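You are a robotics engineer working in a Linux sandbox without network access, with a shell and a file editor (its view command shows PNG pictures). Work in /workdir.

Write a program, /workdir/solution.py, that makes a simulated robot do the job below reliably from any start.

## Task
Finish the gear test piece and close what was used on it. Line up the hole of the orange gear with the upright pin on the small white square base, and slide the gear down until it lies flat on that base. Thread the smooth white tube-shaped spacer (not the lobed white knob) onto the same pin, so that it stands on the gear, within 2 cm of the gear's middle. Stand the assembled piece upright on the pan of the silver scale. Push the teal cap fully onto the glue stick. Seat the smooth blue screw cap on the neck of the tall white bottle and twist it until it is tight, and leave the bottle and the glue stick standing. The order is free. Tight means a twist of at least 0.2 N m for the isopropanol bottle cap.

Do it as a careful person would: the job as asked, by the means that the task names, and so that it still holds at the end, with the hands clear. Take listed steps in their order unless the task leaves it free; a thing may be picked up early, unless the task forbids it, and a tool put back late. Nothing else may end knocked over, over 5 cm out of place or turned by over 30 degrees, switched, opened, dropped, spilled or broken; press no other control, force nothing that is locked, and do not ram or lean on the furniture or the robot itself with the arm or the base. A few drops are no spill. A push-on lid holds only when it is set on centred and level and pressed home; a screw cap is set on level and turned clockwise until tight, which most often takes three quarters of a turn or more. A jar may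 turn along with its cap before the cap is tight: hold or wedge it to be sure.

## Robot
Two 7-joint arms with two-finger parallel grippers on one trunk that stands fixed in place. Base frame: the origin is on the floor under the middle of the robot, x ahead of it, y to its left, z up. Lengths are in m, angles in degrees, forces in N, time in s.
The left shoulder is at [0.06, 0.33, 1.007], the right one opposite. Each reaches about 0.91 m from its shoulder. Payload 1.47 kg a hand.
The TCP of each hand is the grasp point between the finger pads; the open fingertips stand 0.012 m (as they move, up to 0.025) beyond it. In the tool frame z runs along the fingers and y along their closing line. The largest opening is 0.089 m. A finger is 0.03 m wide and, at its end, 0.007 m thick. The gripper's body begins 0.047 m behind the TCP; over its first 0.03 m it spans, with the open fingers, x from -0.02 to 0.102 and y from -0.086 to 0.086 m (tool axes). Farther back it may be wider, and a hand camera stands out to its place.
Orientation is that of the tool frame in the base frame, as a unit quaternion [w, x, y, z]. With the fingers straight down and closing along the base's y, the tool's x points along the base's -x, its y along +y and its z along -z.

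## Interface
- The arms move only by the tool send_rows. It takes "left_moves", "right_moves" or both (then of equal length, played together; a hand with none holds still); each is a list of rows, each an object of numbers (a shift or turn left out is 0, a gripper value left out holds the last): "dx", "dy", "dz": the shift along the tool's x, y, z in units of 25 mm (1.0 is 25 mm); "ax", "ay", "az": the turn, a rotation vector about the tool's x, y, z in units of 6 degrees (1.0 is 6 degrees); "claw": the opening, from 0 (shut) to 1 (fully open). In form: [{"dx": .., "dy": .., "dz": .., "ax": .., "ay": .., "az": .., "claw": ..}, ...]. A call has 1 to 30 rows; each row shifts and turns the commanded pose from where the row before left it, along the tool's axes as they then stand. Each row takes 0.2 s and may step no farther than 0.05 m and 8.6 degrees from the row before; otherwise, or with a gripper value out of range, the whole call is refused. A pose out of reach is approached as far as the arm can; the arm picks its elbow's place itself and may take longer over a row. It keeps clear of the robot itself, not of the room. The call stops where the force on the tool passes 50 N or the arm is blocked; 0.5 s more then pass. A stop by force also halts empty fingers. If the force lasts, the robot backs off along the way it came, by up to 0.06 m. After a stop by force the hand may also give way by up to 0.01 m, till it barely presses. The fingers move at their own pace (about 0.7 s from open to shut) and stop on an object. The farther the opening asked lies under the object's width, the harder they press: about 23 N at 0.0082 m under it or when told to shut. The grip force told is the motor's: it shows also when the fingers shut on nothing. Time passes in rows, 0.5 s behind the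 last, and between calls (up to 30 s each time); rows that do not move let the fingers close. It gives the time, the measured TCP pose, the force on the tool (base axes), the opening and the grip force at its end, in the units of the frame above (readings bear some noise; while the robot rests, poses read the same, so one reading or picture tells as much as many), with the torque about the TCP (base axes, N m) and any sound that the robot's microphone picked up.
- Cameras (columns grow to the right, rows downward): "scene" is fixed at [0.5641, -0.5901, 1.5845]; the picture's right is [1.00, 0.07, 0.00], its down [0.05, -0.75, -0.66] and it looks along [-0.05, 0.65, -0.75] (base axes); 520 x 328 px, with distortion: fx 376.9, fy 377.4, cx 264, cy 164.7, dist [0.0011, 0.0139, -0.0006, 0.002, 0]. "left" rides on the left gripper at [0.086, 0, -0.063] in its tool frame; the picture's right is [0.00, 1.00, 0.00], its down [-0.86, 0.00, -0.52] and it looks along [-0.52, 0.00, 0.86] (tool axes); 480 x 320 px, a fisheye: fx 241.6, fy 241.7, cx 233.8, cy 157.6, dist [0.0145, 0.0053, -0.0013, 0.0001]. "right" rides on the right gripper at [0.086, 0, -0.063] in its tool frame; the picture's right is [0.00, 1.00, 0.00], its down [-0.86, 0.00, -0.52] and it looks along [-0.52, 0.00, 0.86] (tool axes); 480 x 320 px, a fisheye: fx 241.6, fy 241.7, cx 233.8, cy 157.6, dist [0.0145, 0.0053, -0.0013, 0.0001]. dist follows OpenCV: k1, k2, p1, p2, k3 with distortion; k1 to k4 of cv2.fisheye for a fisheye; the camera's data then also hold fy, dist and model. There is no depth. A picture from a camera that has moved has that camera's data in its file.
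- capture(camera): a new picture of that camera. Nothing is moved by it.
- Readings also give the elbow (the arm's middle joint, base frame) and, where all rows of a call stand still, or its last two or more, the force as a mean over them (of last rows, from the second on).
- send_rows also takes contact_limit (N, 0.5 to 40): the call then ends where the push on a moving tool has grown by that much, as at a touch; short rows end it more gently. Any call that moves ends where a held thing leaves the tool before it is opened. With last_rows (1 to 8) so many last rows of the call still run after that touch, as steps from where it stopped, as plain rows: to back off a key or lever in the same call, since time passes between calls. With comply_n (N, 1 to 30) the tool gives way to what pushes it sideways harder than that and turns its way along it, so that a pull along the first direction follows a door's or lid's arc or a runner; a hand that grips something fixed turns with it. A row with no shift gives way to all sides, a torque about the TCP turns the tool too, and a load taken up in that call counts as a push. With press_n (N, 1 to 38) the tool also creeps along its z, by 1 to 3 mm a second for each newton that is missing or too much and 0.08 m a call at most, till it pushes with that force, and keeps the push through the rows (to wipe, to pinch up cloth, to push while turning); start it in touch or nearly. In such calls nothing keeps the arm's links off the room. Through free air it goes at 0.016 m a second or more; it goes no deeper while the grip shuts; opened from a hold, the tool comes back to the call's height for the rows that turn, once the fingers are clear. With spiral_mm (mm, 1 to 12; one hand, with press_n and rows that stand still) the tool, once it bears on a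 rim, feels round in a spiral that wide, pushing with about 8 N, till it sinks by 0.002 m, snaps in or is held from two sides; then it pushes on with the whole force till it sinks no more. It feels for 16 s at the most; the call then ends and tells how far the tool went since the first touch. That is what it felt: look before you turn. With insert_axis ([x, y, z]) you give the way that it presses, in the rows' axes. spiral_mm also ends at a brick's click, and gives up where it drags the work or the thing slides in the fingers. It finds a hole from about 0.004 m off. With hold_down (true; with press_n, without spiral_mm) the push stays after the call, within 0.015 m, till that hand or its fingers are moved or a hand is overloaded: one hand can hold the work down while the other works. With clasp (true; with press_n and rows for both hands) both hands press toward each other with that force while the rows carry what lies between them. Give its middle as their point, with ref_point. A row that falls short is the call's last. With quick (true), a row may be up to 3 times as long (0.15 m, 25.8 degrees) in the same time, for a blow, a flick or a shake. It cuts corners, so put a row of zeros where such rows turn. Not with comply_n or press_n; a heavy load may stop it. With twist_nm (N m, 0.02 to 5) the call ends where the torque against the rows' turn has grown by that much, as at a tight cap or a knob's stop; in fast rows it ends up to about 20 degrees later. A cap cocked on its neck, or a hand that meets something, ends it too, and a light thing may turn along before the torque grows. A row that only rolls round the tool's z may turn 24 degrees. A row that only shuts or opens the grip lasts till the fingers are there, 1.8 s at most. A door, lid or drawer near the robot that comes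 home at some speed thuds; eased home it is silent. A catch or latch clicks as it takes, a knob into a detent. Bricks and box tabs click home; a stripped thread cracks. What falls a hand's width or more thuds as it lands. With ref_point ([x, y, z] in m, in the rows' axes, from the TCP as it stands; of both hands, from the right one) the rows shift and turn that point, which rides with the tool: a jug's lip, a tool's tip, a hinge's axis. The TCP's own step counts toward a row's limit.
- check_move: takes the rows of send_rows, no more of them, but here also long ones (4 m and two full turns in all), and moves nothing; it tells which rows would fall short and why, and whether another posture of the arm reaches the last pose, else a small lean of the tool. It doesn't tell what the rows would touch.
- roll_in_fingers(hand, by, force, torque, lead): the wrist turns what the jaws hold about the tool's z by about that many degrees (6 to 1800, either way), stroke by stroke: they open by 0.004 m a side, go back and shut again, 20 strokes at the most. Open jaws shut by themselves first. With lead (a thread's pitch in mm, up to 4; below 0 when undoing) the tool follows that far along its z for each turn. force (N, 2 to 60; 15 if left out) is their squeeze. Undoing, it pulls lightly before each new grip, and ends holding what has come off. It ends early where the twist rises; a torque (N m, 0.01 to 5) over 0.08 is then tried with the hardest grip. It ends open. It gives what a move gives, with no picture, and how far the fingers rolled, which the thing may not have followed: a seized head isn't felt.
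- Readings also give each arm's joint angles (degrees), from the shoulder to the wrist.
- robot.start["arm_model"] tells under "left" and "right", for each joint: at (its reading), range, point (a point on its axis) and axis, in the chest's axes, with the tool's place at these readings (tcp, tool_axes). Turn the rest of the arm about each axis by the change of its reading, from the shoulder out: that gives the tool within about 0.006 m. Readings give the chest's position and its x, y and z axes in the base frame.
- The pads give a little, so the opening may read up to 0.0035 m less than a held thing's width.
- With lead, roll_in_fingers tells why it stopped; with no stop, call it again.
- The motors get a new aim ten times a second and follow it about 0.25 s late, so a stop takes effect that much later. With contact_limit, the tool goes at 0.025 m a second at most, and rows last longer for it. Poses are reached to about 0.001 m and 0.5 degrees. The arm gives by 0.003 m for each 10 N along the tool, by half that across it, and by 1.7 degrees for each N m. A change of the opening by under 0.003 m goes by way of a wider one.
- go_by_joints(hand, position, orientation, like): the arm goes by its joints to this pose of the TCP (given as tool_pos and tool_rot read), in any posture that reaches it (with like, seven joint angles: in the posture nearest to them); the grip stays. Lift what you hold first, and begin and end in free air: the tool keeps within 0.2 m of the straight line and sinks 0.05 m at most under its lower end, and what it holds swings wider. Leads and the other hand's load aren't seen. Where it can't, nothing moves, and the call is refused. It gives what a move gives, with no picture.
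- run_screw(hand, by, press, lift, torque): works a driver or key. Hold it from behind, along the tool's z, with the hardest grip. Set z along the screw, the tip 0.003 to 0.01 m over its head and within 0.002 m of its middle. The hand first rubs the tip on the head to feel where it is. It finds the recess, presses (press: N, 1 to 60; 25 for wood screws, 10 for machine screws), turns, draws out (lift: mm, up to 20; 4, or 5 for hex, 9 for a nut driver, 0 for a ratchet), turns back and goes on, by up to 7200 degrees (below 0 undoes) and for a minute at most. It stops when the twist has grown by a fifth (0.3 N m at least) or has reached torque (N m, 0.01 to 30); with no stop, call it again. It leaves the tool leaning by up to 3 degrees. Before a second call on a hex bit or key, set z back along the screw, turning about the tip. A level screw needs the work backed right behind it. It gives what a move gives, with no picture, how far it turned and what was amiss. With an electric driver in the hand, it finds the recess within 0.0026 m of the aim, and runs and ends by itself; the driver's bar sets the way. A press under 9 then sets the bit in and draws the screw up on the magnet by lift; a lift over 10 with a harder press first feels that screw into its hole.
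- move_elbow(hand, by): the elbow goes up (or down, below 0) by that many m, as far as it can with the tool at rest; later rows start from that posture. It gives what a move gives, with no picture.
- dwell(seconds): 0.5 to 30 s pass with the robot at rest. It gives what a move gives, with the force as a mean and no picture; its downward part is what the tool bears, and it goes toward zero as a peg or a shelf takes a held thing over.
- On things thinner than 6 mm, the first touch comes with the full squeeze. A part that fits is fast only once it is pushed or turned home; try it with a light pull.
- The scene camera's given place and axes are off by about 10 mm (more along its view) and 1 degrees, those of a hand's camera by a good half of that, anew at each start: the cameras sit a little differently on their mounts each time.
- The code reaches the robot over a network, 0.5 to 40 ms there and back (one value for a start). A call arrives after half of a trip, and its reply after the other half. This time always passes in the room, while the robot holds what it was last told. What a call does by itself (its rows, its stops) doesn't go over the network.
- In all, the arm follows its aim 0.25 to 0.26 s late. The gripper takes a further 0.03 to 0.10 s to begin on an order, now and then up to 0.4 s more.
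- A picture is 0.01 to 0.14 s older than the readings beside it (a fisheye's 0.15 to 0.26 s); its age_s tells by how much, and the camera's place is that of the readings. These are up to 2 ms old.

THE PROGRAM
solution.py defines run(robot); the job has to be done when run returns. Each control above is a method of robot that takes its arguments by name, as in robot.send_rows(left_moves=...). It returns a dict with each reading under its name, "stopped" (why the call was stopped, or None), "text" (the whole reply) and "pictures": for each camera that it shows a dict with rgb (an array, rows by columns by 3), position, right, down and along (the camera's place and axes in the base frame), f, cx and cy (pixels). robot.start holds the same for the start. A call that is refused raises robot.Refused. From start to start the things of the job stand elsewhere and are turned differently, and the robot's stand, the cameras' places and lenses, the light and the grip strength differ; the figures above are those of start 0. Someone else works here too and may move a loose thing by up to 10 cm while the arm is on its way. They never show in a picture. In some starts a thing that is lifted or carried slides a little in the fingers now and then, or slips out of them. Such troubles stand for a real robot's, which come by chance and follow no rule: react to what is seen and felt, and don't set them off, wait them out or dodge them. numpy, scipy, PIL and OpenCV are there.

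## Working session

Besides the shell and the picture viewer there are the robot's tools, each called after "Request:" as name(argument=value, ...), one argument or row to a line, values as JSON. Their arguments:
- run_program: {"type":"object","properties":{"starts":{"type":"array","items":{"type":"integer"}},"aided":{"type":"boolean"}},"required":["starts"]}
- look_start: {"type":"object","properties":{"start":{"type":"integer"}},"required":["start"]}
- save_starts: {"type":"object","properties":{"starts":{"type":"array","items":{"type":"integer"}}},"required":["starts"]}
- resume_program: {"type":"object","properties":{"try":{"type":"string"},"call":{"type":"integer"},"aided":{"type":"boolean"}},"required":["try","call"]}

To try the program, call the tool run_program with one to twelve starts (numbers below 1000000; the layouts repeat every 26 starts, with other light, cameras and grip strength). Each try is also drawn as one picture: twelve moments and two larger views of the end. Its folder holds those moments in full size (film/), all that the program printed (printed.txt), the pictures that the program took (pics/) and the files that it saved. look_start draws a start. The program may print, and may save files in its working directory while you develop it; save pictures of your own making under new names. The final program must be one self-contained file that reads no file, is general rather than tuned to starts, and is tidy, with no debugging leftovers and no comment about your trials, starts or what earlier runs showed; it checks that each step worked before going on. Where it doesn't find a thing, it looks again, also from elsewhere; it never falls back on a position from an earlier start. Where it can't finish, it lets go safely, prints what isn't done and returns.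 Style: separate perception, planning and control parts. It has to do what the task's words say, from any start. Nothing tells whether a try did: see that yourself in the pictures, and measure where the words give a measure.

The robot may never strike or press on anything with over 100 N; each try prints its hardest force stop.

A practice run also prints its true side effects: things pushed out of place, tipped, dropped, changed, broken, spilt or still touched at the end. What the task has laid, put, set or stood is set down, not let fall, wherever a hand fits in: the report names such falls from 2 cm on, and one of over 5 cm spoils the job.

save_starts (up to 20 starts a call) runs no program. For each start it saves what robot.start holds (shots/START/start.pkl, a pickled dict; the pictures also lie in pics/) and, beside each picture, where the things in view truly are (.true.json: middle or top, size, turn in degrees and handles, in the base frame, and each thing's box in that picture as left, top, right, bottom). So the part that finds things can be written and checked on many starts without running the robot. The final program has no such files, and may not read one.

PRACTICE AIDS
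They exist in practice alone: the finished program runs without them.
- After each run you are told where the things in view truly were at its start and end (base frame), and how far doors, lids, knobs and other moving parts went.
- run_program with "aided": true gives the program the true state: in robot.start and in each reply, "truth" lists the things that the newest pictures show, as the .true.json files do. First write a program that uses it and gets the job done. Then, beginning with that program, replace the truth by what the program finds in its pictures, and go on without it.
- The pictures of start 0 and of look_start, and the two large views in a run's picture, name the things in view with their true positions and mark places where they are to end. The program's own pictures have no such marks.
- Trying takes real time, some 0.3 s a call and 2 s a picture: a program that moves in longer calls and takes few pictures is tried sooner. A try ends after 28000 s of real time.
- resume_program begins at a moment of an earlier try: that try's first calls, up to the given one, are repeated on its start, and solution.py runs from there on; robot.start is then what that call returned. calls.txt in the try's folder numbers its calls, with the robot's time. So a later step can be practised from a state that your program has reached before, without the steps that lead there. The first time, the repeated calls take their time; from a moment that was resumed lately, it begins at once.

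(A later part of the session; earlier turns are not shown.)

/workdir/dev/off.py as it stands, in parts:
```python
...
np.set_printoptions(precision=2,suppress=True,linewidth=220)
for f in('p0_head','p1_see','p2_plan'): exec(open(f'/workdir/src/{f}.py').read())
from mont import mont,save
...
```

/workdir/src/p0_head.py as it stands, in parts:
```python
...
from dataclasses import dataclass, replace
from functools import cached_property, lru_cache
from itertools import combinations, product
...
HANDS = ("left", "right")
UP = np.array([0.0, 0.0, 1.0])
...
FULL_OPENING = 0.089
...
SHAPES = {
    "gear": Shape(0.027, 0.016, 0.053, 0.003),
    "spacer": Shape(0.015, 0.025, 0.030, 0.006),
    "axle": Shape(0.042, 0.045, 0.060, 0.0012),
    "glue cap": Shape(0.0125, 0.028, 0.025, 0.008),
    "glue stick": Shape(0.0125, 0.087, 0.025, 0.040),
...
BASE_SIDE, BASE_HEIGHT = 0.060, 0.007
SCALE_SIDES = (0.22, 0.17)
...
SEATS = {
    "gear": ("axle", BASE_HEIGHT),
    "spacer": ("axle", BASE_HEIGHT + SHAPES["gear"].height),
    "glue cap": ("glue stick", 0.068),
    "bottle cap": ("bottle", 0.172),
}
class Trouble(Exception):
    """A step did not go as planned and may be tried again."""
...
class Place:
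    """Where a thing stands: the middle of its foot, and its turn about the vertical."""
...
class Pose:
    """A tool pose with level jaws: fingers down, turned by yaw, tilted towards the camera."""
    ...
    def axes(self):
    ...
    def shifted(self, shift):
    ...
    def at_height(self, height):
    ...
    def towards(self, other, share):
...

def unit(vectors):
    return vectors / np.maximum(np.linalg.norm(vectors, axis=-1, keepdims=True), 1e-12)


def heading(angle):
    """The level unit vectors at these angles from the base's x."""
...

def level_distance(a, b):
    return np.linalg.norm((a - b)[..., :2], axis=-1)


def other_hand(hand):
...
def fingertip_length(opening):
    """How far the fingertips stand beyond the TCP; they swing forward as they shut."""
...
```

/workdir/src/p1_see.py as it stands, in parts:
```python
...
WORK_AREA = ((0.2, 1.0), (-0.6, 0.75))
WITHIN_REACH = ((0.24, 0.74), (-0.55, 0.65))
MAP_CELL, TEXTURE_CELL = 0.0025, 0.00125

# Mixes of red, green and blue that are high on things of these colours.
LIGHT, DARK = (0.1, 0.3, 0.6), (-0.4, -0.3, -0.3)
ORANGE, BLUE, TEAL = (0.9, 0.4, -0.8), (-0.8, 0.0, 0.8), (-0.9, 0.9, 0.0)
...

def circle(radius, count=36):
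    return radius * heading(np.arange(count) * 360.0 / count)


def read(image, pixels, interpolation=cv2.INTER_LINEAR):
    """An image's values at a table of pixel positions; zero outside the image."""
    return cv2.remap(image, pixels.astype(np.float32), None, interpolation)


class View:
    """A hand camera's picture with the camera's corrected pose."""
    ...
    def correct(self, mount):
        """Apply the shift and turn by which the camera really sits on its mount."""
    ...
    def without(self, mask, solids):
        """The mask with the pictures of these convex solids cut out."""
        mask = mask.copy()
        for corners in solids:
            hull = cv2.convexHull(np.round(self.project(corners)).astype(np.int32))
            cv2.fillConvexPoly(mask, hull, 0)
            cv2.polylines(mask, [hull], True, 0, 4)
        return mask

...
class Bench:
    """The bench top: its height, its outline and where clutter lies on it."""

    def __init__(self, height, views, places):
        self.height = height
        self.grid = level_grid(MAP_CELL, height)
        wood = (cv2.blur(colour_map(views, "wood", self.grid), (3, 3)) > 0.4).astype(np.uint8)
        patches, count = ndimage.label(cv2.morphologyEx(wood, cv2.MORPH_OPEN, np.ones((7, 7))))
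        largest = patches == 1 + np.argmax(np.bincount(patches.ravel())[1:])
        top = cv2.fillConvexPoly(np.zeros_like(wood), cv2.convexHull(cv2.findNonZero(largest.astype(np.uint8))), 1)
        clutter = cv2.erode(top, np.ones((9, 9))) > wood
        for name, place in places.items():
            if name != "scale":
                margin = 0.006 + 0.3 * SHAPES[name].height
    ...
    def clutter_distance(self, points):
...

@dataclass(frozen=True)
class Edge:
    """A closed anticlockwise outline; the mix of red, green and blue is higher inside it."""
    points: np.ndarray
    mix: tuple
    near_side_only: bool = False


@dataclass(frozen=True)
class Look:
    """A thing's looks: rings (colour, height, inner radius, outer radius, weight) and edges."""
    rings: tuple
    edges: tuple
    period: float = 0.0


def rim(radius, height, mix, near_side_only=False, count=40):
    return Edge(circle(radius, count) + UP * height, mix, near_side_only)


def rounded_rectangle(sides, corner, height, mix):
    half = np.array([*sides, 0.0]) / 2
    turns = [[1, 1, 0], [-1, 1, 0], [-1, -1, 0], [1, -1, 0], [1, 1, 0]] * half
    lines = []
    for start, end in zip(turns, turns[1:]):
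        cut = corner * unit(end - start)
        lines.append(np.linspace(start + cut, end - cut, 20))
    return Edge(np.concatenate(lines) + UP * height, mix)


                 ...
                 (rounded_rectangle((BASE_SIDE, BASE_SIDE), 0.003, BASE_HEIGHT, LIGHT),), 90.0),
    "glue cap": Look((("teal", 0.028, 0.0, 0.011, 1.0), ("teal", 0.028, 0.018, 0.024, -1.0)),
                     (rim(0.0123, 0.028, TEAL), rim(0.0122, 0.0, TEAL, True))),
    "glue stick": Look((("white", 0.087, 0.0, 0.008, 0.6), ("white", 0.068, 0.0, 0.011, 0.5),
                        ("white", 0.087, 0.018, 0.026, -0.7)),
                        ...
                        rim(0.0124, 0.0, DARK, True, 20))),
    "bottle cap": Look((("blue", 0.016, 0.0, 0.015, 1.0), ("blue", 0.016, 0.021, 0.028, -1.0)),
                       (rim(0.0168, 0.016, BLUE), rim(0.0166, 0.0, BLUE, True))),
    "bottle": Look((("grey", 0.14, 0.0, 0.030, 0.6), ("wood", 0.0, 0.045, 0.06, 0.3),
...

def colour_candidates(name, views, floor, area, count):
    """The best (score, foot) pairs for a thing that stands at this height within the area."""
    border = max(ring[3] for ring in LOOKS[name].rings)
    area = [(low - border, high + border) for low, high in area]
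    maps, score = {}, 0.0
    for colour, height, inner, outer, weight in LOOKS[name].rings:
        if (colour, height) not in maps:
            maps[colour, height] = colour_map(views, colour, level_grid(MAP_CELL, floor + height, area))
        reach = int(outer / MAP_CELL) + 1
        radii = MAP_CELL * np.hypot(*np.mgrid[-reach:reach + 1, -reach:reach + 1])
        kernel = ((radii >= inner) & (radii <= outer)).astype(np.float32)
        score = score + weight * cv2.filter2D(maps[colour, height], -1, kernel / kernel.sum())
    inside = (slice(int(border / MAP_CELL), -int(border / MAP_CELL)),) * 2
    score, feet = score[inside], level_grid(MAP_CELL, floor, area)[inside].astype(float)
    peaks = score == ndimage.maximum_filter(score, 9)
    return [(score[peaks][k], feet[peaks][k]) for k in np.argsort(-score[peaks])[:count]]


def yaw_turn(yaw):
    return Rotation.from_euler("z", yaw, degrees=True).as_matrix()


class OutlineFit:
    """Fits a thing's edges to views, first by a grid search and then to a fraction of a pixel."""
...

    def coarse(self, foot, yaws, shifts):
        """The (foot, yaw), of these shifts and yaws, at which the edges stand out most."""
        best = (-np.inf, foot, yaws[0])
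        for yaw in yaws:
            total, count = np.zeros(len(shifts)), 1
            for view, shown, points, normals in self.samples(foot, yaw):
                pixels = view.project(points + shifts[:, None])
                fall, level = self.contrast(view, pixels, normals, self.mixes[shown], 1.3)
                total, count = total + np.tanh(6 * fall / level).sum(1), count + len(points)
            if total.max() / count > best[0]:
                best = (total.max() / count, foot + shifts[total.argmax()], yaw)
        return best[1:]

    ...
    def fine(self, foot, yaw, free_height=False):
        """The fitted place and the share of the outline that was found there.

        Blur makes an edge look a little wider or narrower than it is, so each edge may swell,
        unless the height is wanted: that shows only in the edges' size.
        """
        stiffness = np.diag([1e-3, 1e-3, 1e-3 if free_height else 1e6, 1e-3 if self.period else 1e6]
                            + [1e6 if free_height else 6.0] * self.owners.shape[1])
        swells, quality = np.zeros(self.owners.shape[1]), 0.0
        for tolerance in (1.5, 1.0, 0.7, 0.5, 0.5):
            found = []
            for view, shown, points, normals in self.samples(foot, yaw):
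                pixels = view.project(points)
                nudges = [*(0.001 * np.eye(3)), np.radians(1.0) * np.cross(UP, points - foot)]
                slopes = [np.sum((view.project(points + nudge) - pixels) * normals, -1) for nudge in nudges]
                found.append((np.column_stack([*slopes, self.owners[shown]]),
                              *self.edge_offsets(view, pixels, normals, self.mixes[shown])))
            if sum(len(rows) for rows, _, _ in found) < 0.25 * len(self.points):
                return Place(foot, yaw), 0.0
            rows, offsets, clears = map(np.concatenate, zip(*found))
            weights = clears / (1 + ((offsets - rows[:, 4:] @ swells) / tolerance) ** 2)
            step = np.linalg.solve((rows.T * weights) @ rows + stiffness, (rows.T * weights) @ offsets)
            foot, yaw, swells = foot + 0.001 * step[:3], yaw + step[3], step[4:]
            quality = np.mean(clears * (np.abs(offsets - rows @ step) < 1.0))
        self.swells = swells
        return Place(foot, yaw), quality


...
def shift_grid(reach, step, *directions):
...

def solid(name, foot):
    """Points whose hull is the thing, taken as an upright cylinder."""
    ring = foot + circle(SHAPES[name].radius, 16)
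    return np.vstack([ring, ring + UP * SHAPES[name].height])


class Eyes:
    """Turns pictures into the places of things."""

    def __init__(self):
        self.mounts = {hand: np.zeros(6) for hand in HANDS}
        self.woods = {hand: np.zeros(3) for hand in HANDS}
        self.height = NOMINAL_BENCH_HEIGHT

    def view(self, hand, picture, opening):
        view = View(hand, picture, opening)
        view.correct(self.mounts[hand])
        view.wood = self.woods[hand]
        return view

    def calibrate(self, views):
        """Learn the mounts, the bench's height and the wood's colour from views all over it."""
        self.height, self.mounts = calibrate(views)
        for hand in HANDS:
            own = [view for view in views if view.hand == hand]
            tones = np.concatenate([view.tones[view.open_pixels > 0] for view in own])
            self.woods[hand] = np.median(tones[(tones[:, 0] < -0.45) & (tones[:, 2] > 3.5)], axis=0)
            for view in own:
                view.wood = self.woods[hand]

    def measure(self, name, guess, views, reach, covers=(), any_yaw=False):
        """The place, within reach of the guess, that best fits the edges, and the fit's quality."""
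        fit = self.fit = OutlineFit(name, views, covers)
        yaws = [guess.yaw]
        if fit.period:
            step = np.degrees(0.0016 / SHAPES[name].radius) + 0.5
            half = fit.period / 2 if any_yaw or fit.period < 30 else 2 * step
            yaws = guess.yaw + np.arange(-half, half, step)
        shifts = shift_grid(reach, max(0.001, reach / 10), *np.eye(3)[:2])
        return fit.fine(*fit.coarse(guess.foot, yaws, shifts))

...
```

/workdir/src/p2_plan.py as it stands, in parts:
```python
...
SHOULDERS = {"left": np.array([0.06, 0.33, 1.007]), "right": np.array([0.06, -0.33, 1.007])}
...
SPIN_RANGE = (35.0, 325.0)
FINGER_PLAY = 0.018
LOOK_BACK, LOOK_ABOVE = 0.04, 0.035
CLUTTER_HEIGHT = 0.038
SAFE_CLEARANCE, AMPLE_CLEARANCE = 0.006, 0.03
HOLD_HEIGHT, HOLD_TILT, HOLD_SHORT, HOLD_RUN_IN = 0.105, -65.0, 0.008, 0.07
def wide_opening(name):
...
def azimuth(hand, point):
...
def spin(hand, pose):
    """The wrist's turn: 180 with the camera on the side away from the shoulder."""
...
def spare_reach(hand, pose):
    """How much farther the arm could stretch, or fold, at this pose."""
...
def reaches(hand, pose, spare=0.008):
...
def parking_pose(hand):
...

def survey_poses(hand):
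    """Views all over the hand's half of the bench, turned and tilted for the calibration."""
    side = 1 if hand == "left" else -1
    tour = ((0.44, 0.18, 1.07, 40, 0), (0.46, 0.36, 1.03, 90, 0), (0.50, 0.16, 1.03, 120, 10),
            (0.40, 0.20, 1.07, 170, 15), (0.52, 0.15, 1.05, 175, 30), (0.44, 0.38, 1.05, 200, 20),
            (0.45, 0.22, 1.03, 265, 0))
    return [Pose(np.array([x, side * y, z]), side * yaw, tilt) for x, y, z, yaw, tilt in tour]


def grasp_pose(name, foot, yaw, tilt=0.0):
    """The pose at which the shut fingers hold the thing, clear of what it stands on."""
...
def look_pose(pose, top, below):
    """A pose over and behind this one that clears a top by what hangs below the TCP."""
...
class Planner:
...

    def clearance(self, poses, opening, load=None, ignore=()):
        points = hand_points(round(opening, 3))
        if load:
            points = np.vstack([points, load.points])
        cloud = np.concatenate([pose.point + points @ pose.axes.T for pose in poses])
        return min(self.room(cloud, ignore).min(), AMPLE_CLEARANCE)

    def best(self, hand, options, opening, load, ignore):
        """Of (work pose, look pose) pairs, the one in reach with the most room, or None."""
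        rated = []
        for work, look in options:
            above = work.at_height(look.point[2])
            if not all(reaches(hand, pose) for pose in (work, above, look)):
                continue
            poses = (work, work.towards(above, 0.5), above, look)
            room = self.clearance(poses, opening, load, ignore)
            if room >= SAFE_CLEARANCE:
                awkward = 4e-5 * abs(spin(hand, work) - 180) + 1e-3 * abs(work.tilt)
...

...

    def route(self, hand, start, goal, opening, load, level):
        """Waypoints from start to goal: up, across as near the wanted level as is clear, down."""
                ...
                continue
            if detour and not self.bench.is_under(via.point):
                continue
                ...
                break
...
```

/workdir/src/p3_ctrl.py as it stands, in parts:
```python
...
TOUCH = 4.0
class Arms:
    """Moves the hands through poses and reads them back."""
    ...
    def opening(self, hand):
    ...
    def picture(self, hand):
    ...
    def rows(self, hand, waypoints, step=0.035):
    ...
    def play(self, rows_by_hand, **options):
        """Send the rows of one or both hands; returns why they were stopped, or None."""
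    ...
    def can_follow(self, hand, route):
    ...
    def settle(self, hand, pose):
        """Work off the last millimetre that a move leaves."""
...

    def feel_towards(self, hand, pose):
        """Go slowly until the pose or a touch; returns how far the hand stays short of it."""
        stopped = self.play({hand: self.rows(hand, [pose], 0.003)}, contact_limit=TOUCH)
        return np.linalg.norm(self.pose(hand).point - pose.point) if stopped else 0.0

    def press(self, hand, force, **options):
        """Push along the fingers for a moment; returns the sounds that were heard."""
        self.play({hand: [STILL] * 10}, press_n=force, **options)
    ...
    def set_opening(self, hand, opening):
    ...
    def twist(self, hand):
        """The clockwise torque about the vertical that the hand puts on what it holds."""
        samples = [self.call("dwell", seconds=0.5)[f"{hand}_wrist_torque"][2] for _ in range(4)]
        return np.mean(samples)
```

View /workdir/view/o.png

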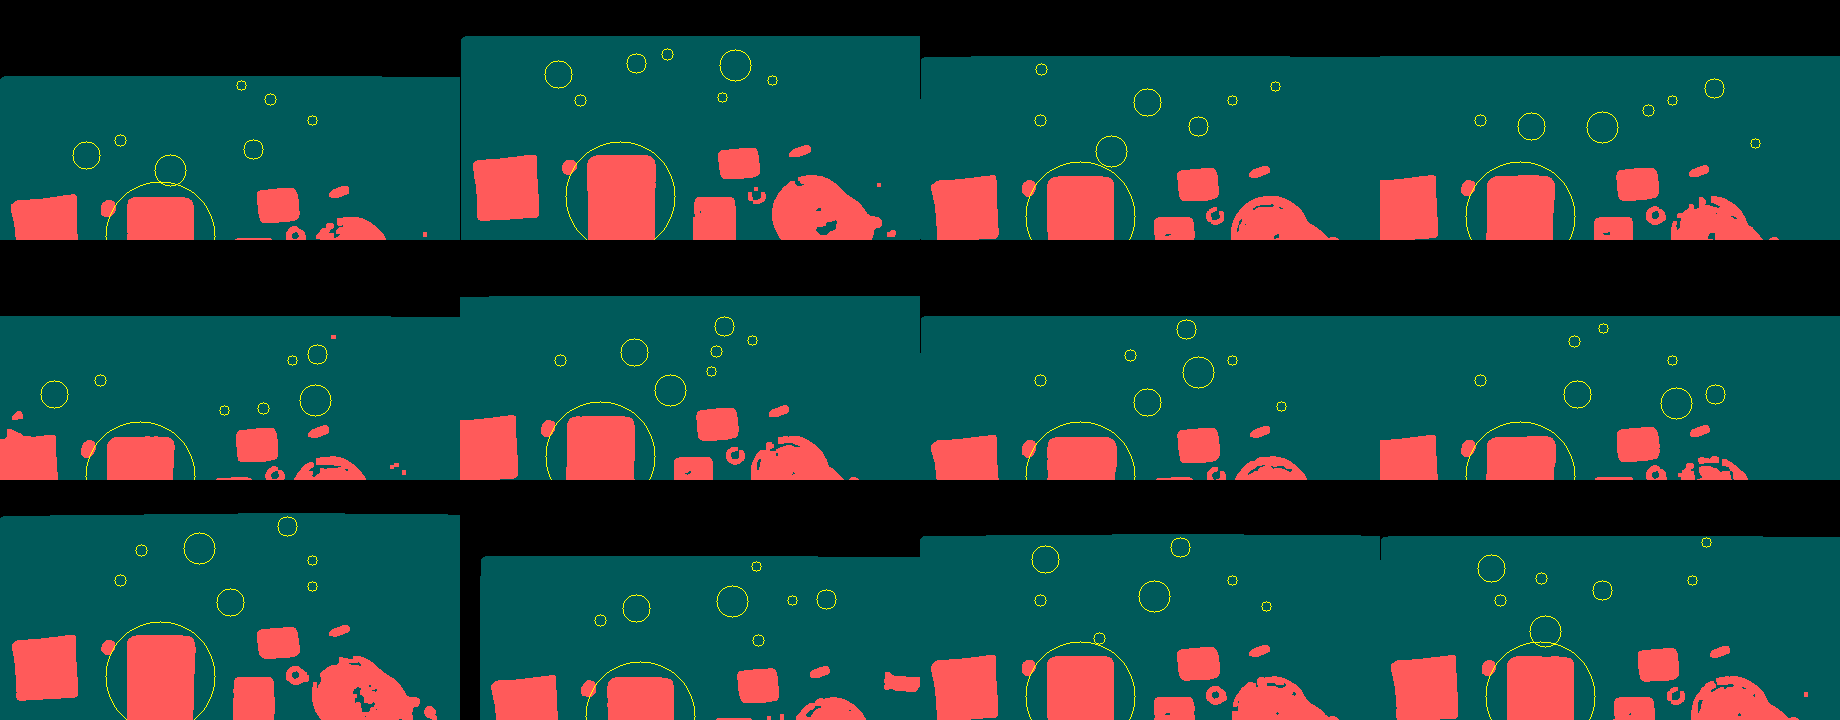

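```bash
cd /workdir; python - <<'E'
s=open('src/p0_head.py').read()
s=s.replace('''def unit(vectors):''','''@dataclass(frozen=True)
class Load:
    """What a hand holds: its foot in the tool frame, and the tool's tilt and yaw against it."""
    name: str
    foot: np.ndarray
    tilt: float = 0.0
    turn: float = 0.0

    @classmethod
    def taken(cls, name, place, grasp):
        return cls(name, (place.foot - grasp.point) @ grasp.axes, grasp.tilt, place.yaw - grasp.yaw)

    def pose_for(self, foot, yaw):
        pose = Pose(foot, yaw, self.tilt)
        return pose.shifted(-pose.axes @ self.foot)

    def place_at(self, pose):
        return Place(pose.point + pose.axes @ self.foot, pose.yaw + self.turn)

    @property
    def below(self):
        return self.pose_for(np.zeros(3), 0.0).point[2]

    @property
    def points(self):
        return self.foot + circle(SHAPES[self.name].radius, 12) @ Pose(UP, 0.0, self.tilt).axes


def unit(vectors):''')
s=s.replace('''def level_distance(a, b):''','''def circle(radius, count=36):
    return radius * heading(np.arange(count) * 360.0 / count)


def yaw_turn(yaw):
    return Rotation.from_euler("z", yaw, degrees=True).as_matrix()


def level_distance(a, b):''')
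open('src/p0_head.py','w').write(s)

s=open('src/p1_see.py').read()
s=s.replace('''def circle(radius, count=36):
    return radius * heading(np.arange(count) * 360.0 / count)


''','').replace('''def yaw_turn(yaw):
    return Rotation.from_euler("z", yaw, degrees=True).as_matrix()


''','')
s=s.replace("(rim(0.0123, 0.028, TEAL), rim(0.0122, 0.0, TEAL, True))","(rim(0.0122, 0.028, TEAL), rim(0.0121, 0.0, TEAL, True))")
s=s.replace("(rim(0.0168, 0.016, BLUE), rim(0.0166, 0.0, BLUE, True))","(rim(0.0166, 0.016, BLUE), rim(0.0165, 0.0, BLUE, True))")
s=s.replace("np.diag([1e-3, 1e-3, 1e-3 if free_height else 1e6, 1e-3 if self.period else 1e6]","np.diag([0.3, 0.3, 0.01 if free_height else 1e6, 0.01 if self.period else 1e6]")
s=s.replace("        self.swells = swells\n","")
s=s.replace('''    def coarse(self, foot, yaws, shifts):
        """The (foot, yaw), of these shifts and yaws, at which the edges stand out most."""
        best = (-np.inf, foot, yaws[0])
        for yaw in yaws:
''','''    def coarse(self, foot, shifts):
        """The (foot, yaw), over these shifts and all yaws, at which the edges stand out most."""
        best = (-np.inf, foot, 0.0)
        step = np.degrees(0.0016 / np.linalg.norm(self.points[:, :2], axis=-1).max()) + 0.5
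        for yaw in np.arange(0.0, max(self.period, step), step):
''')
a=s.index('def solid(name, foot):')
s=s[:a]+'''def solid(name, foot):
    """Points whose hull is the thing, taken as an upright cylinder."""
    ring = foot + circle(SHAPES[name].radius, 16)
    return np.vstack([ring, ring + UP * SHAPES[name].height])


def measure(name, foot, views, reach, covers=()):
    """The place, within reach of this foot, that best fits the edges, and the fit's quality."""
    fit = OutlineFit(name, views, covers)
    return fit.fine(*fit.coarse(foot, shift_grid(reach, max(0.001, reach / 8), *np.eye(3)[:2])))


def locate(name, foot, views, covers=()):
    """The thing's exact place if it stands about where it is thought to, else None."""
    place, quality = measure(name, foot, views, 0.008, covers)
    return place if quality > GOOD_FIT else None


def measure_load(load, view):
    """The load as it sits in the fingers now; it may have slid since it was taken."""
    fit = OutlineFit(load.name, [view])
    expected = view.tool_point + view.tool_axes @ load.foot
    sight = unit(expected + UP * SHAPES[load.name].height / 2 - view.point)
    shifts = shift_grid(0.008, 0.0005, np.cross(sight, view.tool_axes[:, 1]))
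    shifts = (shifts[:, None] + shift_grid(0.006, 0.002, sight)).reshape(-1, 3)
    place, quality = fit.fine(*fit.coarse(expected, shifts), free_height=True)
    if quality < 0.35:
        return load
    rise = place.foot[2] - expected[2]
    if abs(rise) < 0.001:
        place, _ = fit.fine(place.foot - sight * rise / sight[2], place.yaw)
    return replace(load, foot=(place.foot - view.tool_point) @ view.tool_axes)


class Cameras:
    """What has been learnt of the hand cameras; it turns their pictures into views."""

    def __init__(self):
        self.mounts = {hand: np.zeros(6) for hand in HANDS}
        self.woods = {hand: np.zeros(3) for hand in HANDS}

    def view(self, hand, picture, opening):
        view = View(hand, picture, opening)
        view.correct(self.mounts[hand])
        view.wood = self.woods[hand]
        return view

    def calibrate(self, views):
        """Learn the mounts and the wood's colour from views of the bench; returns its height."""
        height, self.mounts = calibrate(views)
        for hand in HANDS:
            own = [view for view in views if view.hand == hand]
            tones = np.concatenate([view.tones[view.open_pixels > 0] for view in own])
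            self.woods[hand] = np.median(tones[(tones[:, 0] < -0.45) & (tones[:, 2] > 3.5)], axis=0)
            for view in own:
                view.wood = self.woods[hand]
        return height


class Scene:
    """Where the things stand, which of them sit on each other, and which are in a hand."""

    def __init__(self, height):
        self.height = height
        self.bench = None
        self.places = {}
        self.carried = set()

    def top(self, name):
        return self.places[name].foot[2] + SHAPES[name].height

    def beside(self, name, points):
        """How far the points lie outside the thing's footprint."""
        place = self.places[name]
        if name != "scale":
            return level_distance(points, place.foot) - SHAPES[name].radius
        local = (points - place.foot) @ yaw_turn(place.yaw)
        return np.max(np.abs(local[..., :2]) - np.array(SCALE_SIDES) / 2, axis=-1)

    def ground(self, point):
        """The point of the bench, or of the scale's pan, that lies under this one."""
        on_pan = "scale" in self.places and self.beside("scale", point) < 0
        return np.array([*point[:2], self.top("scale") if on_pan else self.height])

    def seat(self, part):
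        carrier, height = SEATS[part]
        return self.places[carrier].foot + UP * height

    def seated(self, part):
        return (part in SEATS and part in self.places and SEATS[part][0] in self.places
                and np.linalg.norm(self.places[part].foot - self.seat(part)) < 0.005)

    def pile(self, name):
        """The thing with all that it sits on or carries, from the bottom up."""
        bottom = SEATS[name][0] if self.seated(name) else name
        return [bottom] + [part for part in SEATS if SEATS[part][0] == bottom and self.seated(part)]

    def move(self, name, place):
        """Note a thing's new place; its pile goes with it."""
        shift = place.foot - self.places[name].foot
        for other in self.pile(name):
            self.places[other] = replace(self.places[other], foot=self.places[other].foot + shift)
        self.places[name] = place

    def covers(self, name):
        """Solids that hide some of the thing from above."""
        pile = self.pile(name)
        return [solid(part, self.places[part].foot) for part in pile[pile.index(name) + 1:]]

    def find(self, name, views, area):
        """The thing's likeliest place in the area, loose or seated, or None."""
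        grounds = [self.height] + [self.top("scale")] * ("scale" in self.places and name != "scale")
        lifts = [0.0, SEATS[name][1]] if name in SEATS else [0.0]
        best = (0.0, None)
        for ground, lift in product(grounds, lifts):
            for score, foot in colour_candidates(name, views, ground + lift, area):
                if name != "scale" and abs(self.ground(foot)[2] - ground) > 0.001:
                    continue
                if ground == self.height and name != "scale" and self.bench:
                    score *= 1.0 if self.bench.clutter_distance(foot) > 0 else 0.4
                if score > max(best[0], 0.2):
                    place, quality = measure(name, foot, views, 0.015 if name == "scale" else 0.005)
                    if quality > GOOD_FIT and min(score, 1.0) * quality > best[0]:
                        best = (min(score, 1.0) * quality, place)
                if best[0] > 0.7:
                    return best[1]
        return best[1]

    def recognise(self, name, views, area=WITHIN_REACH):
        """Find the thing anew, and what sat on it, from the top down; False if one is missing."""
        pile, found = self.pile(name), {}
        for sought in reversed(pile[pile.index(name):]):
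            found[sought] = place = self.find(sought, views, WORK_AREA if name == "scale" else area)
            if place is None:
                return False
            ground = self.ground(place.foot)
            if sought in SEATS and place.foot[2] > ground[2] + 0.003:
                carrier = SEATS[sought][0]
                found.update({part: Place(ground + UP * height) for part, (under, height) in SEATS.items()
                              if under == carrier and height < SEATS[sought][1]})
                covers = [solid(part, place.foot) for part, place in found.items()]
                found[carrier] = Place(ground, measure(carrier, ground, views, 0.002, covers)[0].yaw)
                break
        self.places.update(found)
        return True
'''
s=s.replace("def colour_candidates(name, views, floor, area, count):","def colour_candidates(name, views, floor, area, count=4):")
s=s.replace("MAP_CELL, TEXTURE_CELL = 0.0025, 0.00125\n","MAP_CELL, TEXTURE_CELL = 0.0025, 0.00125\nGOOD_FIT = 0.5\n")
s=s.replace('''    """The bench top: its height, its outline and where clutter lies on it."""

    def __init__(self, height, views, places):
        self.height = height
''','''    """The bench top: its outline and where clutter lies on it."""

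    def __init__(self, height, views, places):
''')
open('src/p1_see.py','w').write(s)

s=open('src/p2_plan.py').read()
a=s.index('@dataclass(frozen=True)\nclass Load'); b=s.index('    def clearance(')
s=s[:a]+'''def search_poses(hand, point):
    """Poses that look from three sides at the bench under this point, as near as is in reach."""
    inward = unit((SHOULDERS[hand] - point) * [1, 1, 0])
    for turn in (180.0, 100.0, 260.0):
        yaw = azimuth(hand, point) + turn
        pose = Pose(point - 0.05 * heading(yaw), yaw)
        nearer = (pose.shifted(shift * inward) for shift in np.arange(0.0, 0.5, 0.02))
        yield next((pose for pose in nearer if reaches(hand, pose, 0.02)), parking_pose(hand))


def nearest_first(point):
    return sorted(HANDS, key=lambda hand: level_distance(point, SHOULDERS[hand]))


class Planner:
    """Chooses poses and routes from what is known of the scene."""

    def __init__(self, scene):
        self.scene, self.places = scene, scene.places

    def room(self, points, ignore=()):
        """Each point's distance from the things; nearness to clutter only counts as a drawback."""
        scene = self.scene
        over_clutter = points[..., 2] - scene.height - CLUTTER_HEIGHT
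        room = np.maximum(scene.bench.clutter_distance(points), over_clutter).clip(SAFE_CLEARANCE)
        for name in self.places.keys() - scene.carried - set(ignore):
            gap = np.maximum(scene.beside(name, points), points[..., 2] - scene.top(name))
            room = np.minimum(room, gap)
        return room

'''+s[b:]
a=s.index('    def best('); b=s.index('    def route(')
s=s[:a]+'''    def best(self, hand, options, name, ignore, wanted_spin=180.0):
        """Of (work pose, look pose) pairs, the one in reach with the most room, or None."""
        rated = []
        for work, look in options:
            above = work.at_height(look.point[2])
            if not all(reaches(hand, pose) for pose in (work, above, look)):
                continue
            poses = (work, work.towards(above, 0.5), above, look)
            room = self.clearance(poses, wide_opening(name), ignore=ignore)
            if room >= SAFE_CLEARANCE:
                rated.append((room - 4e-5 * abs(spin(hand, work) - wanted_spin), work, look))
        return max(rated, key=lambda option: option[0])[1:] if rated else None

    def underneath(self, foot):
        return ["scale"] if self.scene.ground(foot)[2] > self.scene.height else []

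    def grasp(self, hand, name, tilt=0.0, wanted_spin=180.0):
        """The best (grasp pose, look pose) for picking the thing up, or None."""
        place, pile = self.places[name], self.scene.pile(name)
        yaws = place.yaw + np.arange(0, 360, 90.0 if name == "axle" else 10.0)
        top, below = max(map(self.scene.top, pile)), fingertip_length(wide_opening(name))
        grasps = [grasp_pose(name, place.foot, yaw, tilt) for yaw in yaws]
        options = [(grasp, look_pose(grasp, top, below)) for grasp in grasps]
        return self.best(hand, options, name, pile + self.underneath(place.foot), wanted_spin)

    def delivery(self, hand, load, foot, top, ignore=()):
        """The best (pose, look pose) for bringing the load's foot to this point, or None."""
        poses = [load.pose_for(foot, yaw) for yaw in np.arange(0, 360, 10.0)]
        options = [(pose, look_pose(pose, top, load.below)) for pose in poses]
        return self.best(hand, options, load.name,
                         [*ignore, *self.scene.pile(load.name), *self.underneath(foot)])

    def seating(self, hand, load):
        scene, carrier = self.scene, SEATS[load.name][0]
        return self.delivery(hand, load, scene.seat(load.name), scene.top(carrier), scene.pile(carrier))

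    def weighing(self, hand, load):
        """The piece goes to the pan's middle in one low, straight move."""
        pan = self.scene.ground(self.places["scale"].foot)
        plan = self.delivery(hand, load, pan, pan[2])
        return plan and (plan[0], plan[0].shifted(UP * CARRY_ABOVE))

    def one_handed(self, name, deliver, tilts):
        """A (hand, tilt) with which one hand can both pick the thing and deliver it."""
        place = self.places[name]
        for tilt, hand in product(tilts, nearest_first(place.foot)):
            plan = self.grasp(hand, name, tilt)
            if plan and deliver(hand, Load.taken(name, place, plan[0])):
                return hand, tilt
        return None

    def holds(self, hand):
        """Side grasps on the bottle's body as (pose, run-in pose), the roomiest first."""
        foot, rated = self.places["bottle"].foot, []
        for swing in (30, 45, 60, 75, 90, -30, -45, -60, -75, -90):
            yaw = azimuth(hand, foot) + swing
            hold = Pose(foot + UP * HOLD_HEIGHT - HOLD_SHORT * heading(yaw), yaw, HOLD_TILT)
            run_in = hold.shifted(-HOLD_RUN_IN * heading(yaw))
            room = self.clearance((hold, run_in), FULL_OPENING, ignore=self.scene.pile("bottle"))
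            behind = hold.point - 0.3 * heading(yaw)
            crowding = max(0.0, 0.4 - level_distance(behind, SHOULDERS[other_hand(hand)]))
            if spare_reach(hand, hold) > 0.004 and room >= SAFE_CLEARANCE:
                rated.append((room - 2e-4 * abs(abs(swing) - 45) - 0.2 * crowding, hold, run_in))
        return [option[1:] for option in sorted(rated, key=lambda option: -option[0])]

    def free_spot(self, name, near, hands):
        """The roomy spot on the bench nearest to a point that these hands reach with ease."""
        shape, own = SHAPES[name], self.scene.pile(name)
        spots = self.scene.bench.spots(shape.radius + 0.03)
        spots = spots[self.room(spots, own) > shape.radius + 0.025]
        spots = spots[self.room(spots + UP * 0.07, own + ["scale"]) >= AMPLE_CLEARANCE]
        for other in self.places.keys() - {"scale", *own}:
            apart = max(ELBOW_ROOM.get(name, 0.0), ELBOW_ROOM.get(other, 0.0))
            spots = spots[level_distance(spots, self.places[other].foot) > apart]
        for spot in spots[np.argsort(level_distance(spots, near))]:
            over = Pose(spot + UP * (shape.height + 0.05), 0.0)
            if all(spare_reach(hand, over) > 0.035 for hand in hands):
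                return spot
        raise Trouble(f"there is no room for the {name}")

'''+s[b:]
s=s.replace("not self.bench.is_under","not self.scene.bench.is_under")
s=s.replace("LOOK_BACK, LOOK_ABOVE = 0.04, 0.035\n","LOOK_BACK, LOOK_ABOVE, CARRY_ABOVE = 0.04, 0.035, 0.015\nELBOW_ROOM = {\"bottle\": 0.15, \"glue stick\": 0.10}\n")
s=s.replace('''def survey_poses(hand):
    """Views all over the hand's half of the bench, turned and tilted for the calibration."""
''','''def survey_poses(hand, ahead):
    """Views all over the hand's half of the bench, turned and tilted for the calibration."""
''').replace("np.array([x, side * y, z])","np.array([x + ahead, side * y, z])")
open('src/p2_plan.py','w').write(s)

s=open('src/p3_ctrl.py').read()
s=s.replace('''    def feel_towards(self, hand, pose):
        """Go slowly until the pose or a touch; returns how far the hand stays short of it."""
        stopped = self.play({hand: self.rows(hand, [pose], 0.003)}, contact_limit=TOUCH)
        return np.linalg.norm(self.pose(hand).point - pose.point) if stopped else 0.0
''','''    def feel_towards(self, hand, pose):
        """Go slowly until the pose or a touch; returns whether it touched."""
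        return bool(self.play({hand: self.rows(hand, [pose], 0.003)}, contact_limit=TOUCH))

    def height_over(self, hand, pose):
        return self.pose(hand).point[2] - pose.point[2]
''')
s=s.replace('''"""The clockwise torque about the vertical that the hand puts on what it holds."""''','''"""The torque about the vertical between the hand and what it holds."""''').replace("return np.mean(samples)","return abs(np.mean(samples))")
s=s.rstrip()+"\n\n\n"
open('src/p3_ctrl.py','w').write(s)
for f in ('p0_head','p1_see','p2_plan'):
    t=open(f'src/{f}.py').read().rstrip()+"\n\n\n"; open(f'src/{f}.py','w').write(t)
E
cat > src/p4_job.py <<'E'
# --------------------------------------------------------------------------------------
# Skills: looking for things, going to them, picking them up and putting them down
# --------------------------------------------------------------------------------------

TILTS = (0.0, 12.0, -12.0, 22.0, -22.0)
FREE_STEP, CARRY_STEP = 0.035, 0.018
SEARCH_RADIUS = 0.2

# The fingers are asked to stop wider than the gear, so that a base that slips from them
# does not leave them closed on the parts above it.
BASE_GRIP = 0.0555


class Skills:
    def __init__(self, robot):
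        self.start = robot.start
        self.arms = Arms(robot)
        self.cameras = Cameras()
        self.scene = self.planner = None
        self.loads = dict.fromkeys(HANDS)
        self.doubtful = set(SHAPES)

    # ---- looking ----

    def view(self, hand):
        return self.cameras.view(hand, self.arms.picture(hand), self.arms.opening(hand))

    def tour(self, ahead):
        views = []
        for poses in zip(*(survey_poses(hand, ahead) for hand in HANDS)):
            self.arms.move({hand: [pose] for hand, pose in zip(HANDS, poses)})
            views += [self.view(hand) for hand in HANDS]
        return views

    def survey(self):
        """Calibrate the cameras and find all things, with a second round for any not found."""
        views = [self.cameras.view(hand, self.start["pictures"][hand], FULL_OPENING) for hand in HANDS]
        views += self.tour(0.0)
        scene = Scene(self.cameras.calibrate(views))
        names = sorted(SHAPES, key=lambda name: name != "scale")
        missing = [name for name in names if not scene.recognise(name, views)]
        if missing:
            views += self.tour(-0.06)
            missing = [name for name in missing if not scene.recognise(name, views)]
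        scene.bench = Bench(scene.height, views, scene.places)
        self.scene, self.planner, self.doubtful = scene, Planner(scene), set(missing)

    def observe(self, hand, name):
        """Measure the thing from where the hand is; returns the view, or None if it has gone."""
        view, load, covers = self.view(hand), self.loads[hand], self.scene.covers(name)
        if load:
            covers.append(solid(load.name, load.place_at(self.arms.pose(hand)).foot))
        place = locate(name, self.scene.places[name].foot, [view], covers)
        if place is None:
            self.doubtful.add(name)
            return None
        self.scene.move(name, place)
        return view

    def search(self, name):
        """Look for the thing from three sides of its last place, and then all over the bench."""
        if not (name in self.scene.places and self.search_nearby(name)):
            self.unload()
            for hand in HANDS:
                self.park(hand)
            if not self.scene.recognise(name, self.tour(0.02)):
                raise Trouble(f"the {name} is nowhere to be seen")
        self.doubtful -= set(self.scene.pile(name))

    def search_nearby(self, name):
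        foot, views = self.scene.places[name].foot, []
        hand = max(nearest_first(foot), key=lambda hand: bool(self.loads[hand]))
        self.park(other_hand(hand))
        height = max(self.scene.height + 0.18, self.scene.top(name) + 0.09)
        area = [(middle - SEARCH_RADIUS, middle + SEARCH_RADIUS) for middle in foot[:2]]
        for pose in search_poses(hand, np.array([*foot[:2], height])):
            self.travel(hand, self.planner.lifted_clear(pose, self.loads[hand]))
            views.append(self.view(hand))
            if len(views) > 1 and self.scene.recognise(name, views, area):
                return True
        return False

    # ---- moving ----

    def holding(self, hand):
        return self.arms.holds(hand, SHAPES[self.loads[hand].name].grip_width)

    def go(self, hand, route):
        """Follow the waypoints, more slowly with a load, and see that the load is still held."""
        load = self.loads[hand]
        self.arms.move({hand: route}, CARRY_STEP if load else FREE_STEP)
        if load and not self.holding(hand):
            raise Trouble(f"the {load.name} slipped from the fingers")

    def travel(self, hand, goal):
        load = self.loads[hand]
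        level = goal.point[2] if load else self.scene.height + 0.135
        self.go(hand, self.planner.route(hand, self.arms.pose(hand), goal, self.arms.opening(hand),
                                         load, level))

    def park(self, hand):
        if np.linalg.norm(self.arms.pose(hand).point - parking_pose(hand).point) > 0.02:
            self.travel(hand, parking_pose(hand))

    def rise(self, hand, height):
        pose = self.arms.pose(hand)
        if pose.point[2] < height:
            self.arms.play({hand: self.arms.rows(hand, [pose.at_height(height)], CARRY_STEP)})

    def approach(self, hand, name, plan):
        """Go and look at the thing until it is where the plan expects; returns pose and view."""
        for _ in range(4):
            poses, expected = plan(), self.scene.places[name].foot
            if not poses:
                raise Trouble(f"the {hand} hand cannot get at the {name}")
            self.travel(hand, poses[1])
            view = self.observe(hand, name)
            if view is None:
                self.search(name)
            elif level_distance(self.scene.places[name].foot, expected) < 0.006:
                return poses[0], view
        raise Trouble(f"the {name} is not where it was seen")

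    def confirm(self, hand, name):
        """Step back and see that the thing stands where it was put."""
        top = max(map(self.scene.top, self.scene.pile(name)))
        below = fingertip_length(self.arms.opening(hand))
        self.arms.play({hand: self.arms.rows(hand, [look_pose(self.arms.pose(hand), top, below)])})
        if not self.observe(hand, name):
            raise Trouble(f"the {name} is not where it was put")

    # ---- picking up and putting down ----

    def pick(self, hand, name, tilt=0.0, wanted_spin=180.0):
        self.park(other_hand(hand))
        self.arms.set_opening(hand, wide_opening(name))
        grasp, _ = self.approach(hand, name, lambda: self.planner.grasp(hand, name, tilt, wanted_spin))
        self.grip(hand, name, grasp)

    def grip(self, hand, name, planned):
        """From the look pose, go down on the thing and shut the fingers on it."""
        arms, scene = self.arms, self.scene
        place, yaw = scene.places[name], planned.yaw
        if name == "axle":
            yaw += (place.yaw - yaw + 45) % 90 - 45
        grasp = grasp_pose(name, place.foot, yaw, planned.tilt)
        hover = grasp.at_height(max(map(scene.top, scene.pile(name))) + 0.03)
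        self.go(hand, [grasp.at_height(arms.pose(hand).point[2]), hover])
        if not self.observe(hand, name) or level_distance(scene.places[name].foot, place.foot) > 0.004:
            raise Trouble(f"the {name} has been moved")
        if name == "axle":
            grasp = self.feel_for_ground(hand, grasp)
        elif arms.feel_towards(hand, grasp) and arms.height_over(hand, grasp) > 0.003:
            raise Trouble(f"the fingers met something at the {name}")
        arms.settle(hand, grasp)
        arms.set_opening(hand, BASE_GRIP if name == "axle" else 0.0)
        if not arms.holds(hand, SHAPES[name].grip_width):
            arms.set_opening(hand, wide_opening(name))
            raise Trouble(f"the fingers missed the {name}")
        load = Load.taken(name, place, arms.pose(hand))
        self.loads[hand] = replace(load, foot=load.foot * [1, 0, 1])
        scene.carried = set(scene.pile(name))

    def feel_for_ground(self, hand, grasp):
        """The grasp at which the shut fingertips just clear the ground beside the thin base."""
        swing = fingertip_length(BASE_SIDE) - fingertip_length(self.arms.opening(hand))
        touch = grasp.shifted(swing * grasp.axes[:, 2])
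        self.go(hand, [grasp.shifted(UP * 0.012)])
        touched = self.arms.feel_towards(hand, touch.shifted(-UP * 0.006))
        if not touched or self.arms.height_over(hand, touch) > 0.003:
            raise Trouble("the fingers did not find the ground beside the axle")
        return grasp.shifted(UP * (self.arms.height_over(hand, touch) + 0.0005))

    def release(self, hand, foot):
        """Open the fingers, note where the load now stands and lift the hand clear of it."""
        load, pose = self.loads[hand], self.arms.pose(hand)
        self.arms.set_opening(hand, wide_opening(load.name))
        self.loads[hand], self.scene.carried = None, set()
        self.scene.move(load.name, Place(foot, load.place_at(pose).yaw))
        self.rise(hand, max(map(self.scene.top, self.scene.pile(load.name))) + 0.035)

    def ground_under_load(self, hand):
        return self.scene.ground(self.loads[hand].place_at(self.arms.pose(hand)).foot)

    def set_down(self, hand, pose):
        """Lower the load until the ground bears it, let go, and see that it stands."""
        name = self.loads[hand].name
        self.go(hand, [pose.at_height(self.arms.pose(hand).point[2]), pose.shifted(UP * 0.012)])
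        touched = self.arms.feel_towards(hand, pose.shifted(-UP * 0.008))
        if not touched or self.arms.height_over(hand, pose) > 0.008:
            raise Trouble(f"the {name} did not come down on the ground")
        self.release(hand, self.ground_under_load(hand))
        self.confirm(hand, name)

    def put_aside(self, hand, hands):
        """Put the load down on the nearest roomy spot that these hands reach."""
        load = self.loads[hand]
        spot = self.planner.free_spot(load.name, self.ground_under_load(hand), hands)
        plan = self.planner.delivery(hand, load, spot, spot[2])
        if not plan:
            raise Trouble(f"there is no room to put the {load.name} down")
        self.travel(hand, plan[0].shifted(UP * CARRY_ABOVE))
        self.set_down(hand, plan[0])

    def unload(self):
        for hand in HANDS:
            if self.loads[hand]:
                self.put_aside(hand, [hand])

    def relocate(self, name):
        """Move the thing to where both hands reach it, and first the bottle if it is in the way."""
        self.unload()
        places = self.scene.places
        choice = self.planner.one_handed(name, lambda hand, load: True, TILTS)
        if choice:
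            self.pick(choice[0], name, choice[1])
            self.put_aside(choice[0], HANDS)
        elif (name != "bottle" and "bottle" in places
              and level_distance(places["bottle"].foot, places[name].foot) < ELBOW_ROOM["bottle"]):
            self.relocate("bottle")
        else:
            raise Trouble(f"no hand can get at the {name}")

    def fetch(self, name, deliver, tilts=(0.0,)):
        """Get the thing into a hand that can deliver it, moving it nearer first if need be."""
        for hand, load in self.loads.items():
            if load and load.name == name and deliver(hand, load):
                return hand
        self.unload()
        for _ in range(3):
            choice = self.planner.one_handed(name, deliver, tilts)
            if choice:
                self.pick(choice[0], name, choice[1])
                return choice[0]
            self.relocate(name)
        raise Trouble(f"no hand can deliver the {name}")

    def note_lost_loads(self):
        for hand, load in self.loads.items():
            if load and not self.holding(hand):
                self.doubtful.add(load.name)
                self.release(hand, self.ground_under_load(hand))


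# --------------------------------------------------------------------------------------
# The job: every step is looked at beforehand, checked afterwards and tried again if need be
# --------------------------------------------------------------------------------------

ATTEMPTS = 8
PECKS = [np.zeros(3), *circle(0.0012, 4)]
SLIDE_PUSH, GLUE_CAP_PUSH = 5.0, 11.0
TIGHT_ENOUGH, TWIST_AIM = 0.25, 0.32
THREAD_START, FULL_SPIN = 100.0, 300.0


class Job(Skills):
    def __init__(self, robot):
        super().__init__(robot)
        self.holder = None

    # ---- putting a part on its carrier ----

    def bring_over_carrier(self, part, usable=lambda hand: True):
        """Fetch the part and line it up; returns the hand and the pose at which it will be home."""
        def deliver(hand, load):
            return self.planner.seating(hand, load) and usable(hand)

        carrier, nominal = SEATS[part][0], Load.taken(part, Place(UP), grasp_pose(part, UP, 0.0))
        if not any(deliver(hand, nominal) for hand in HANDS):
            self.relocate(carrier)
        hand = self.fetch(part, deliver)
        pose, view = self.approach(hand, carrier, lambda: self.planner.seating(hand, self.loads[hand]))
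        self.loads[hand] = measure_load(self.loads[hand], view)
        home = self.loads[hand].pose_for(self.scene.seat(part), pose.yaw)
        self.go(hand, [home.at_height(self.arms.pose(hand).point[2]), self.over_rim(part, home)])
        self.loads[hand] = measure_load(self.loads[hand], self.view(hand))
        return hand, self.loads[hand].pose_for(self.scene.seat(part), pose.yaw)

    @staticmethod
    def over_rim(part, home):
        carrier, height = SEATS[part]
        return home.shifted(UP * (SHAPES[carrier].height - height + 0.005))

    def lower_home(self, hand, home, slack):
        """Feel the load down its carrier, trying again close by wherever it sticks."""
        arms, part = self.arms, self.loads[hand].name
        for peck in PECKS:
            aim = home.shifted(peck)
            arms.settle(hand, self.over_rim(part, aim))
            if not arms.feel_towards(hand, aim.shifted(-UP * 0.006)):
                self.doubtful.add(SEATS[part][0])
                raise Trouble(f"there is nothing under the {part}")
            inside = arms.height_over(hand, self.over_rim(part, home)) < -0.009
            if inside and arms.height_over(hand, home) > slack:
                arms.press(hand, SLIDE_PUSH)
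            if not self.holding(hand):
                raise Trouble(f"the {part} slipped from the fingers")
            if arms.height_over(hand, home) <= slack:
                return
            self.go(hand, [arms.pose(hand).at_height(self.over_rim(part, home).point[2])])
        raise Trouble(f"the {part} does not go onto the {SEATS[part][0]}")

    def leave_seated(self, hand):
        part = self.loads[hand].name
        self.release(hand, self.scene.seat(part))
        self.confirm(hand, part)

    # ---- the test piece ----

    def finish_piece(self):
        scene = self.scene
        for part in ("gear", "spacer"):
            if not scene.seated(part):
                hand, home = self.bring_over_carrier(part)
                self.lower_home(hand, home, 0.0035)
                self.leave_seated(hand)
        if "axle" in scene.carried or scene.beside("scale", scene.places["axle"].foot) > -0.06:
            hand = self.fetch("axle", self.planner.weighing, TILTS)
            pose, _ = self.approach(hand, "scale", lambda: self.planner.weighing(hand, self.loads[hand]))
            self.set_down(hand, pose)
        for part in ("gear", "spacer"):
            if not scene.seated(part):
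                raise Trouble(f"the {part} has come off the pin")

    # ---- the glue stick ----

    def take_seated(self, part, hands, wanted_spin=180.0):
        for hand in hands:
            if self.planner.grasp(hand, part, 0.0, wanted_spin):
                self.pick(hand, part, 0.0, wanted_spin)
                return hand
        raise Trouble(f"no hand can get at the {part}")

    def cap_glue_stick(self):
        arms = self.arms
        if self.scene.seated("glue cap"):
            hand = self.take_seated("glue cap", nearest_first(self.scene.seat("glue cap")))
            home = arms.pose(hand)
        else:
            hand, home = self.bring_over_carrier("glue cap")
            self.lower_home(hand, home, 0.005)
        arms.press(hand, SLIDE_PUSH)
        snapped = arms.press(hand, GLUE_CAP_PUSH) or arms.press(hand, 1.5 * GLUE_CAP_PUSH)
        pushed_home = snapped or arms.height_over(hand, home) < 0.0005
        self.leave_seated(hand)
        if not pushed_home:
            raise Trouble("the glue cap did not snap home")

    # ---- the bottle ----

    def hold_bottle(self, hand):
        """Take the bottle's body from the side, while the other hand's camera watches its cap."""
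        arms, foot = self.arms, self.scene.places["bottle"].foot
        arms.set_opening(hand, FULL_OPENING)
        for hold, run_in in self.planner.holds(hand):
            above = run_in.shifted(-0.03 * heading(hold.yaw)).at_height(hold.point[2] + 0.08)
            route = [above.at_height(above.point[2] + 0.05), above, run_in]
            if arms.can_follow(hand, route + [hold]):
                break
        else:
            raise Trouble("no hand can hold the bottle")
        self.holder = (hand, route[::-1])
        arms.move({hand: route})
        if (not self.observe(other_hand(hand), "bottle cap")
                or level_distance(self.scene.places["bottle"].foot, foot) > 0.004):
            raise Trouble("the bottle has been moved")
        if arms.feel_towards(hand, hold) and level_distance(arms.pose(hand).point, hold.point) > 0.004:
            raise Trouble("the fingers met the bottle")
        arms.set_opening(hand, 0.0)
        if not arms.holds(hand, 2 * SHAPES["bottle"].radius):
            raise Trouble("the fingers missed the bottle")

    def free_bottle(self):
        if self.holder:
            (hand, route), self.holder = self.holder, None
            self.arms.set_opening(hand, FULL_OPENING)
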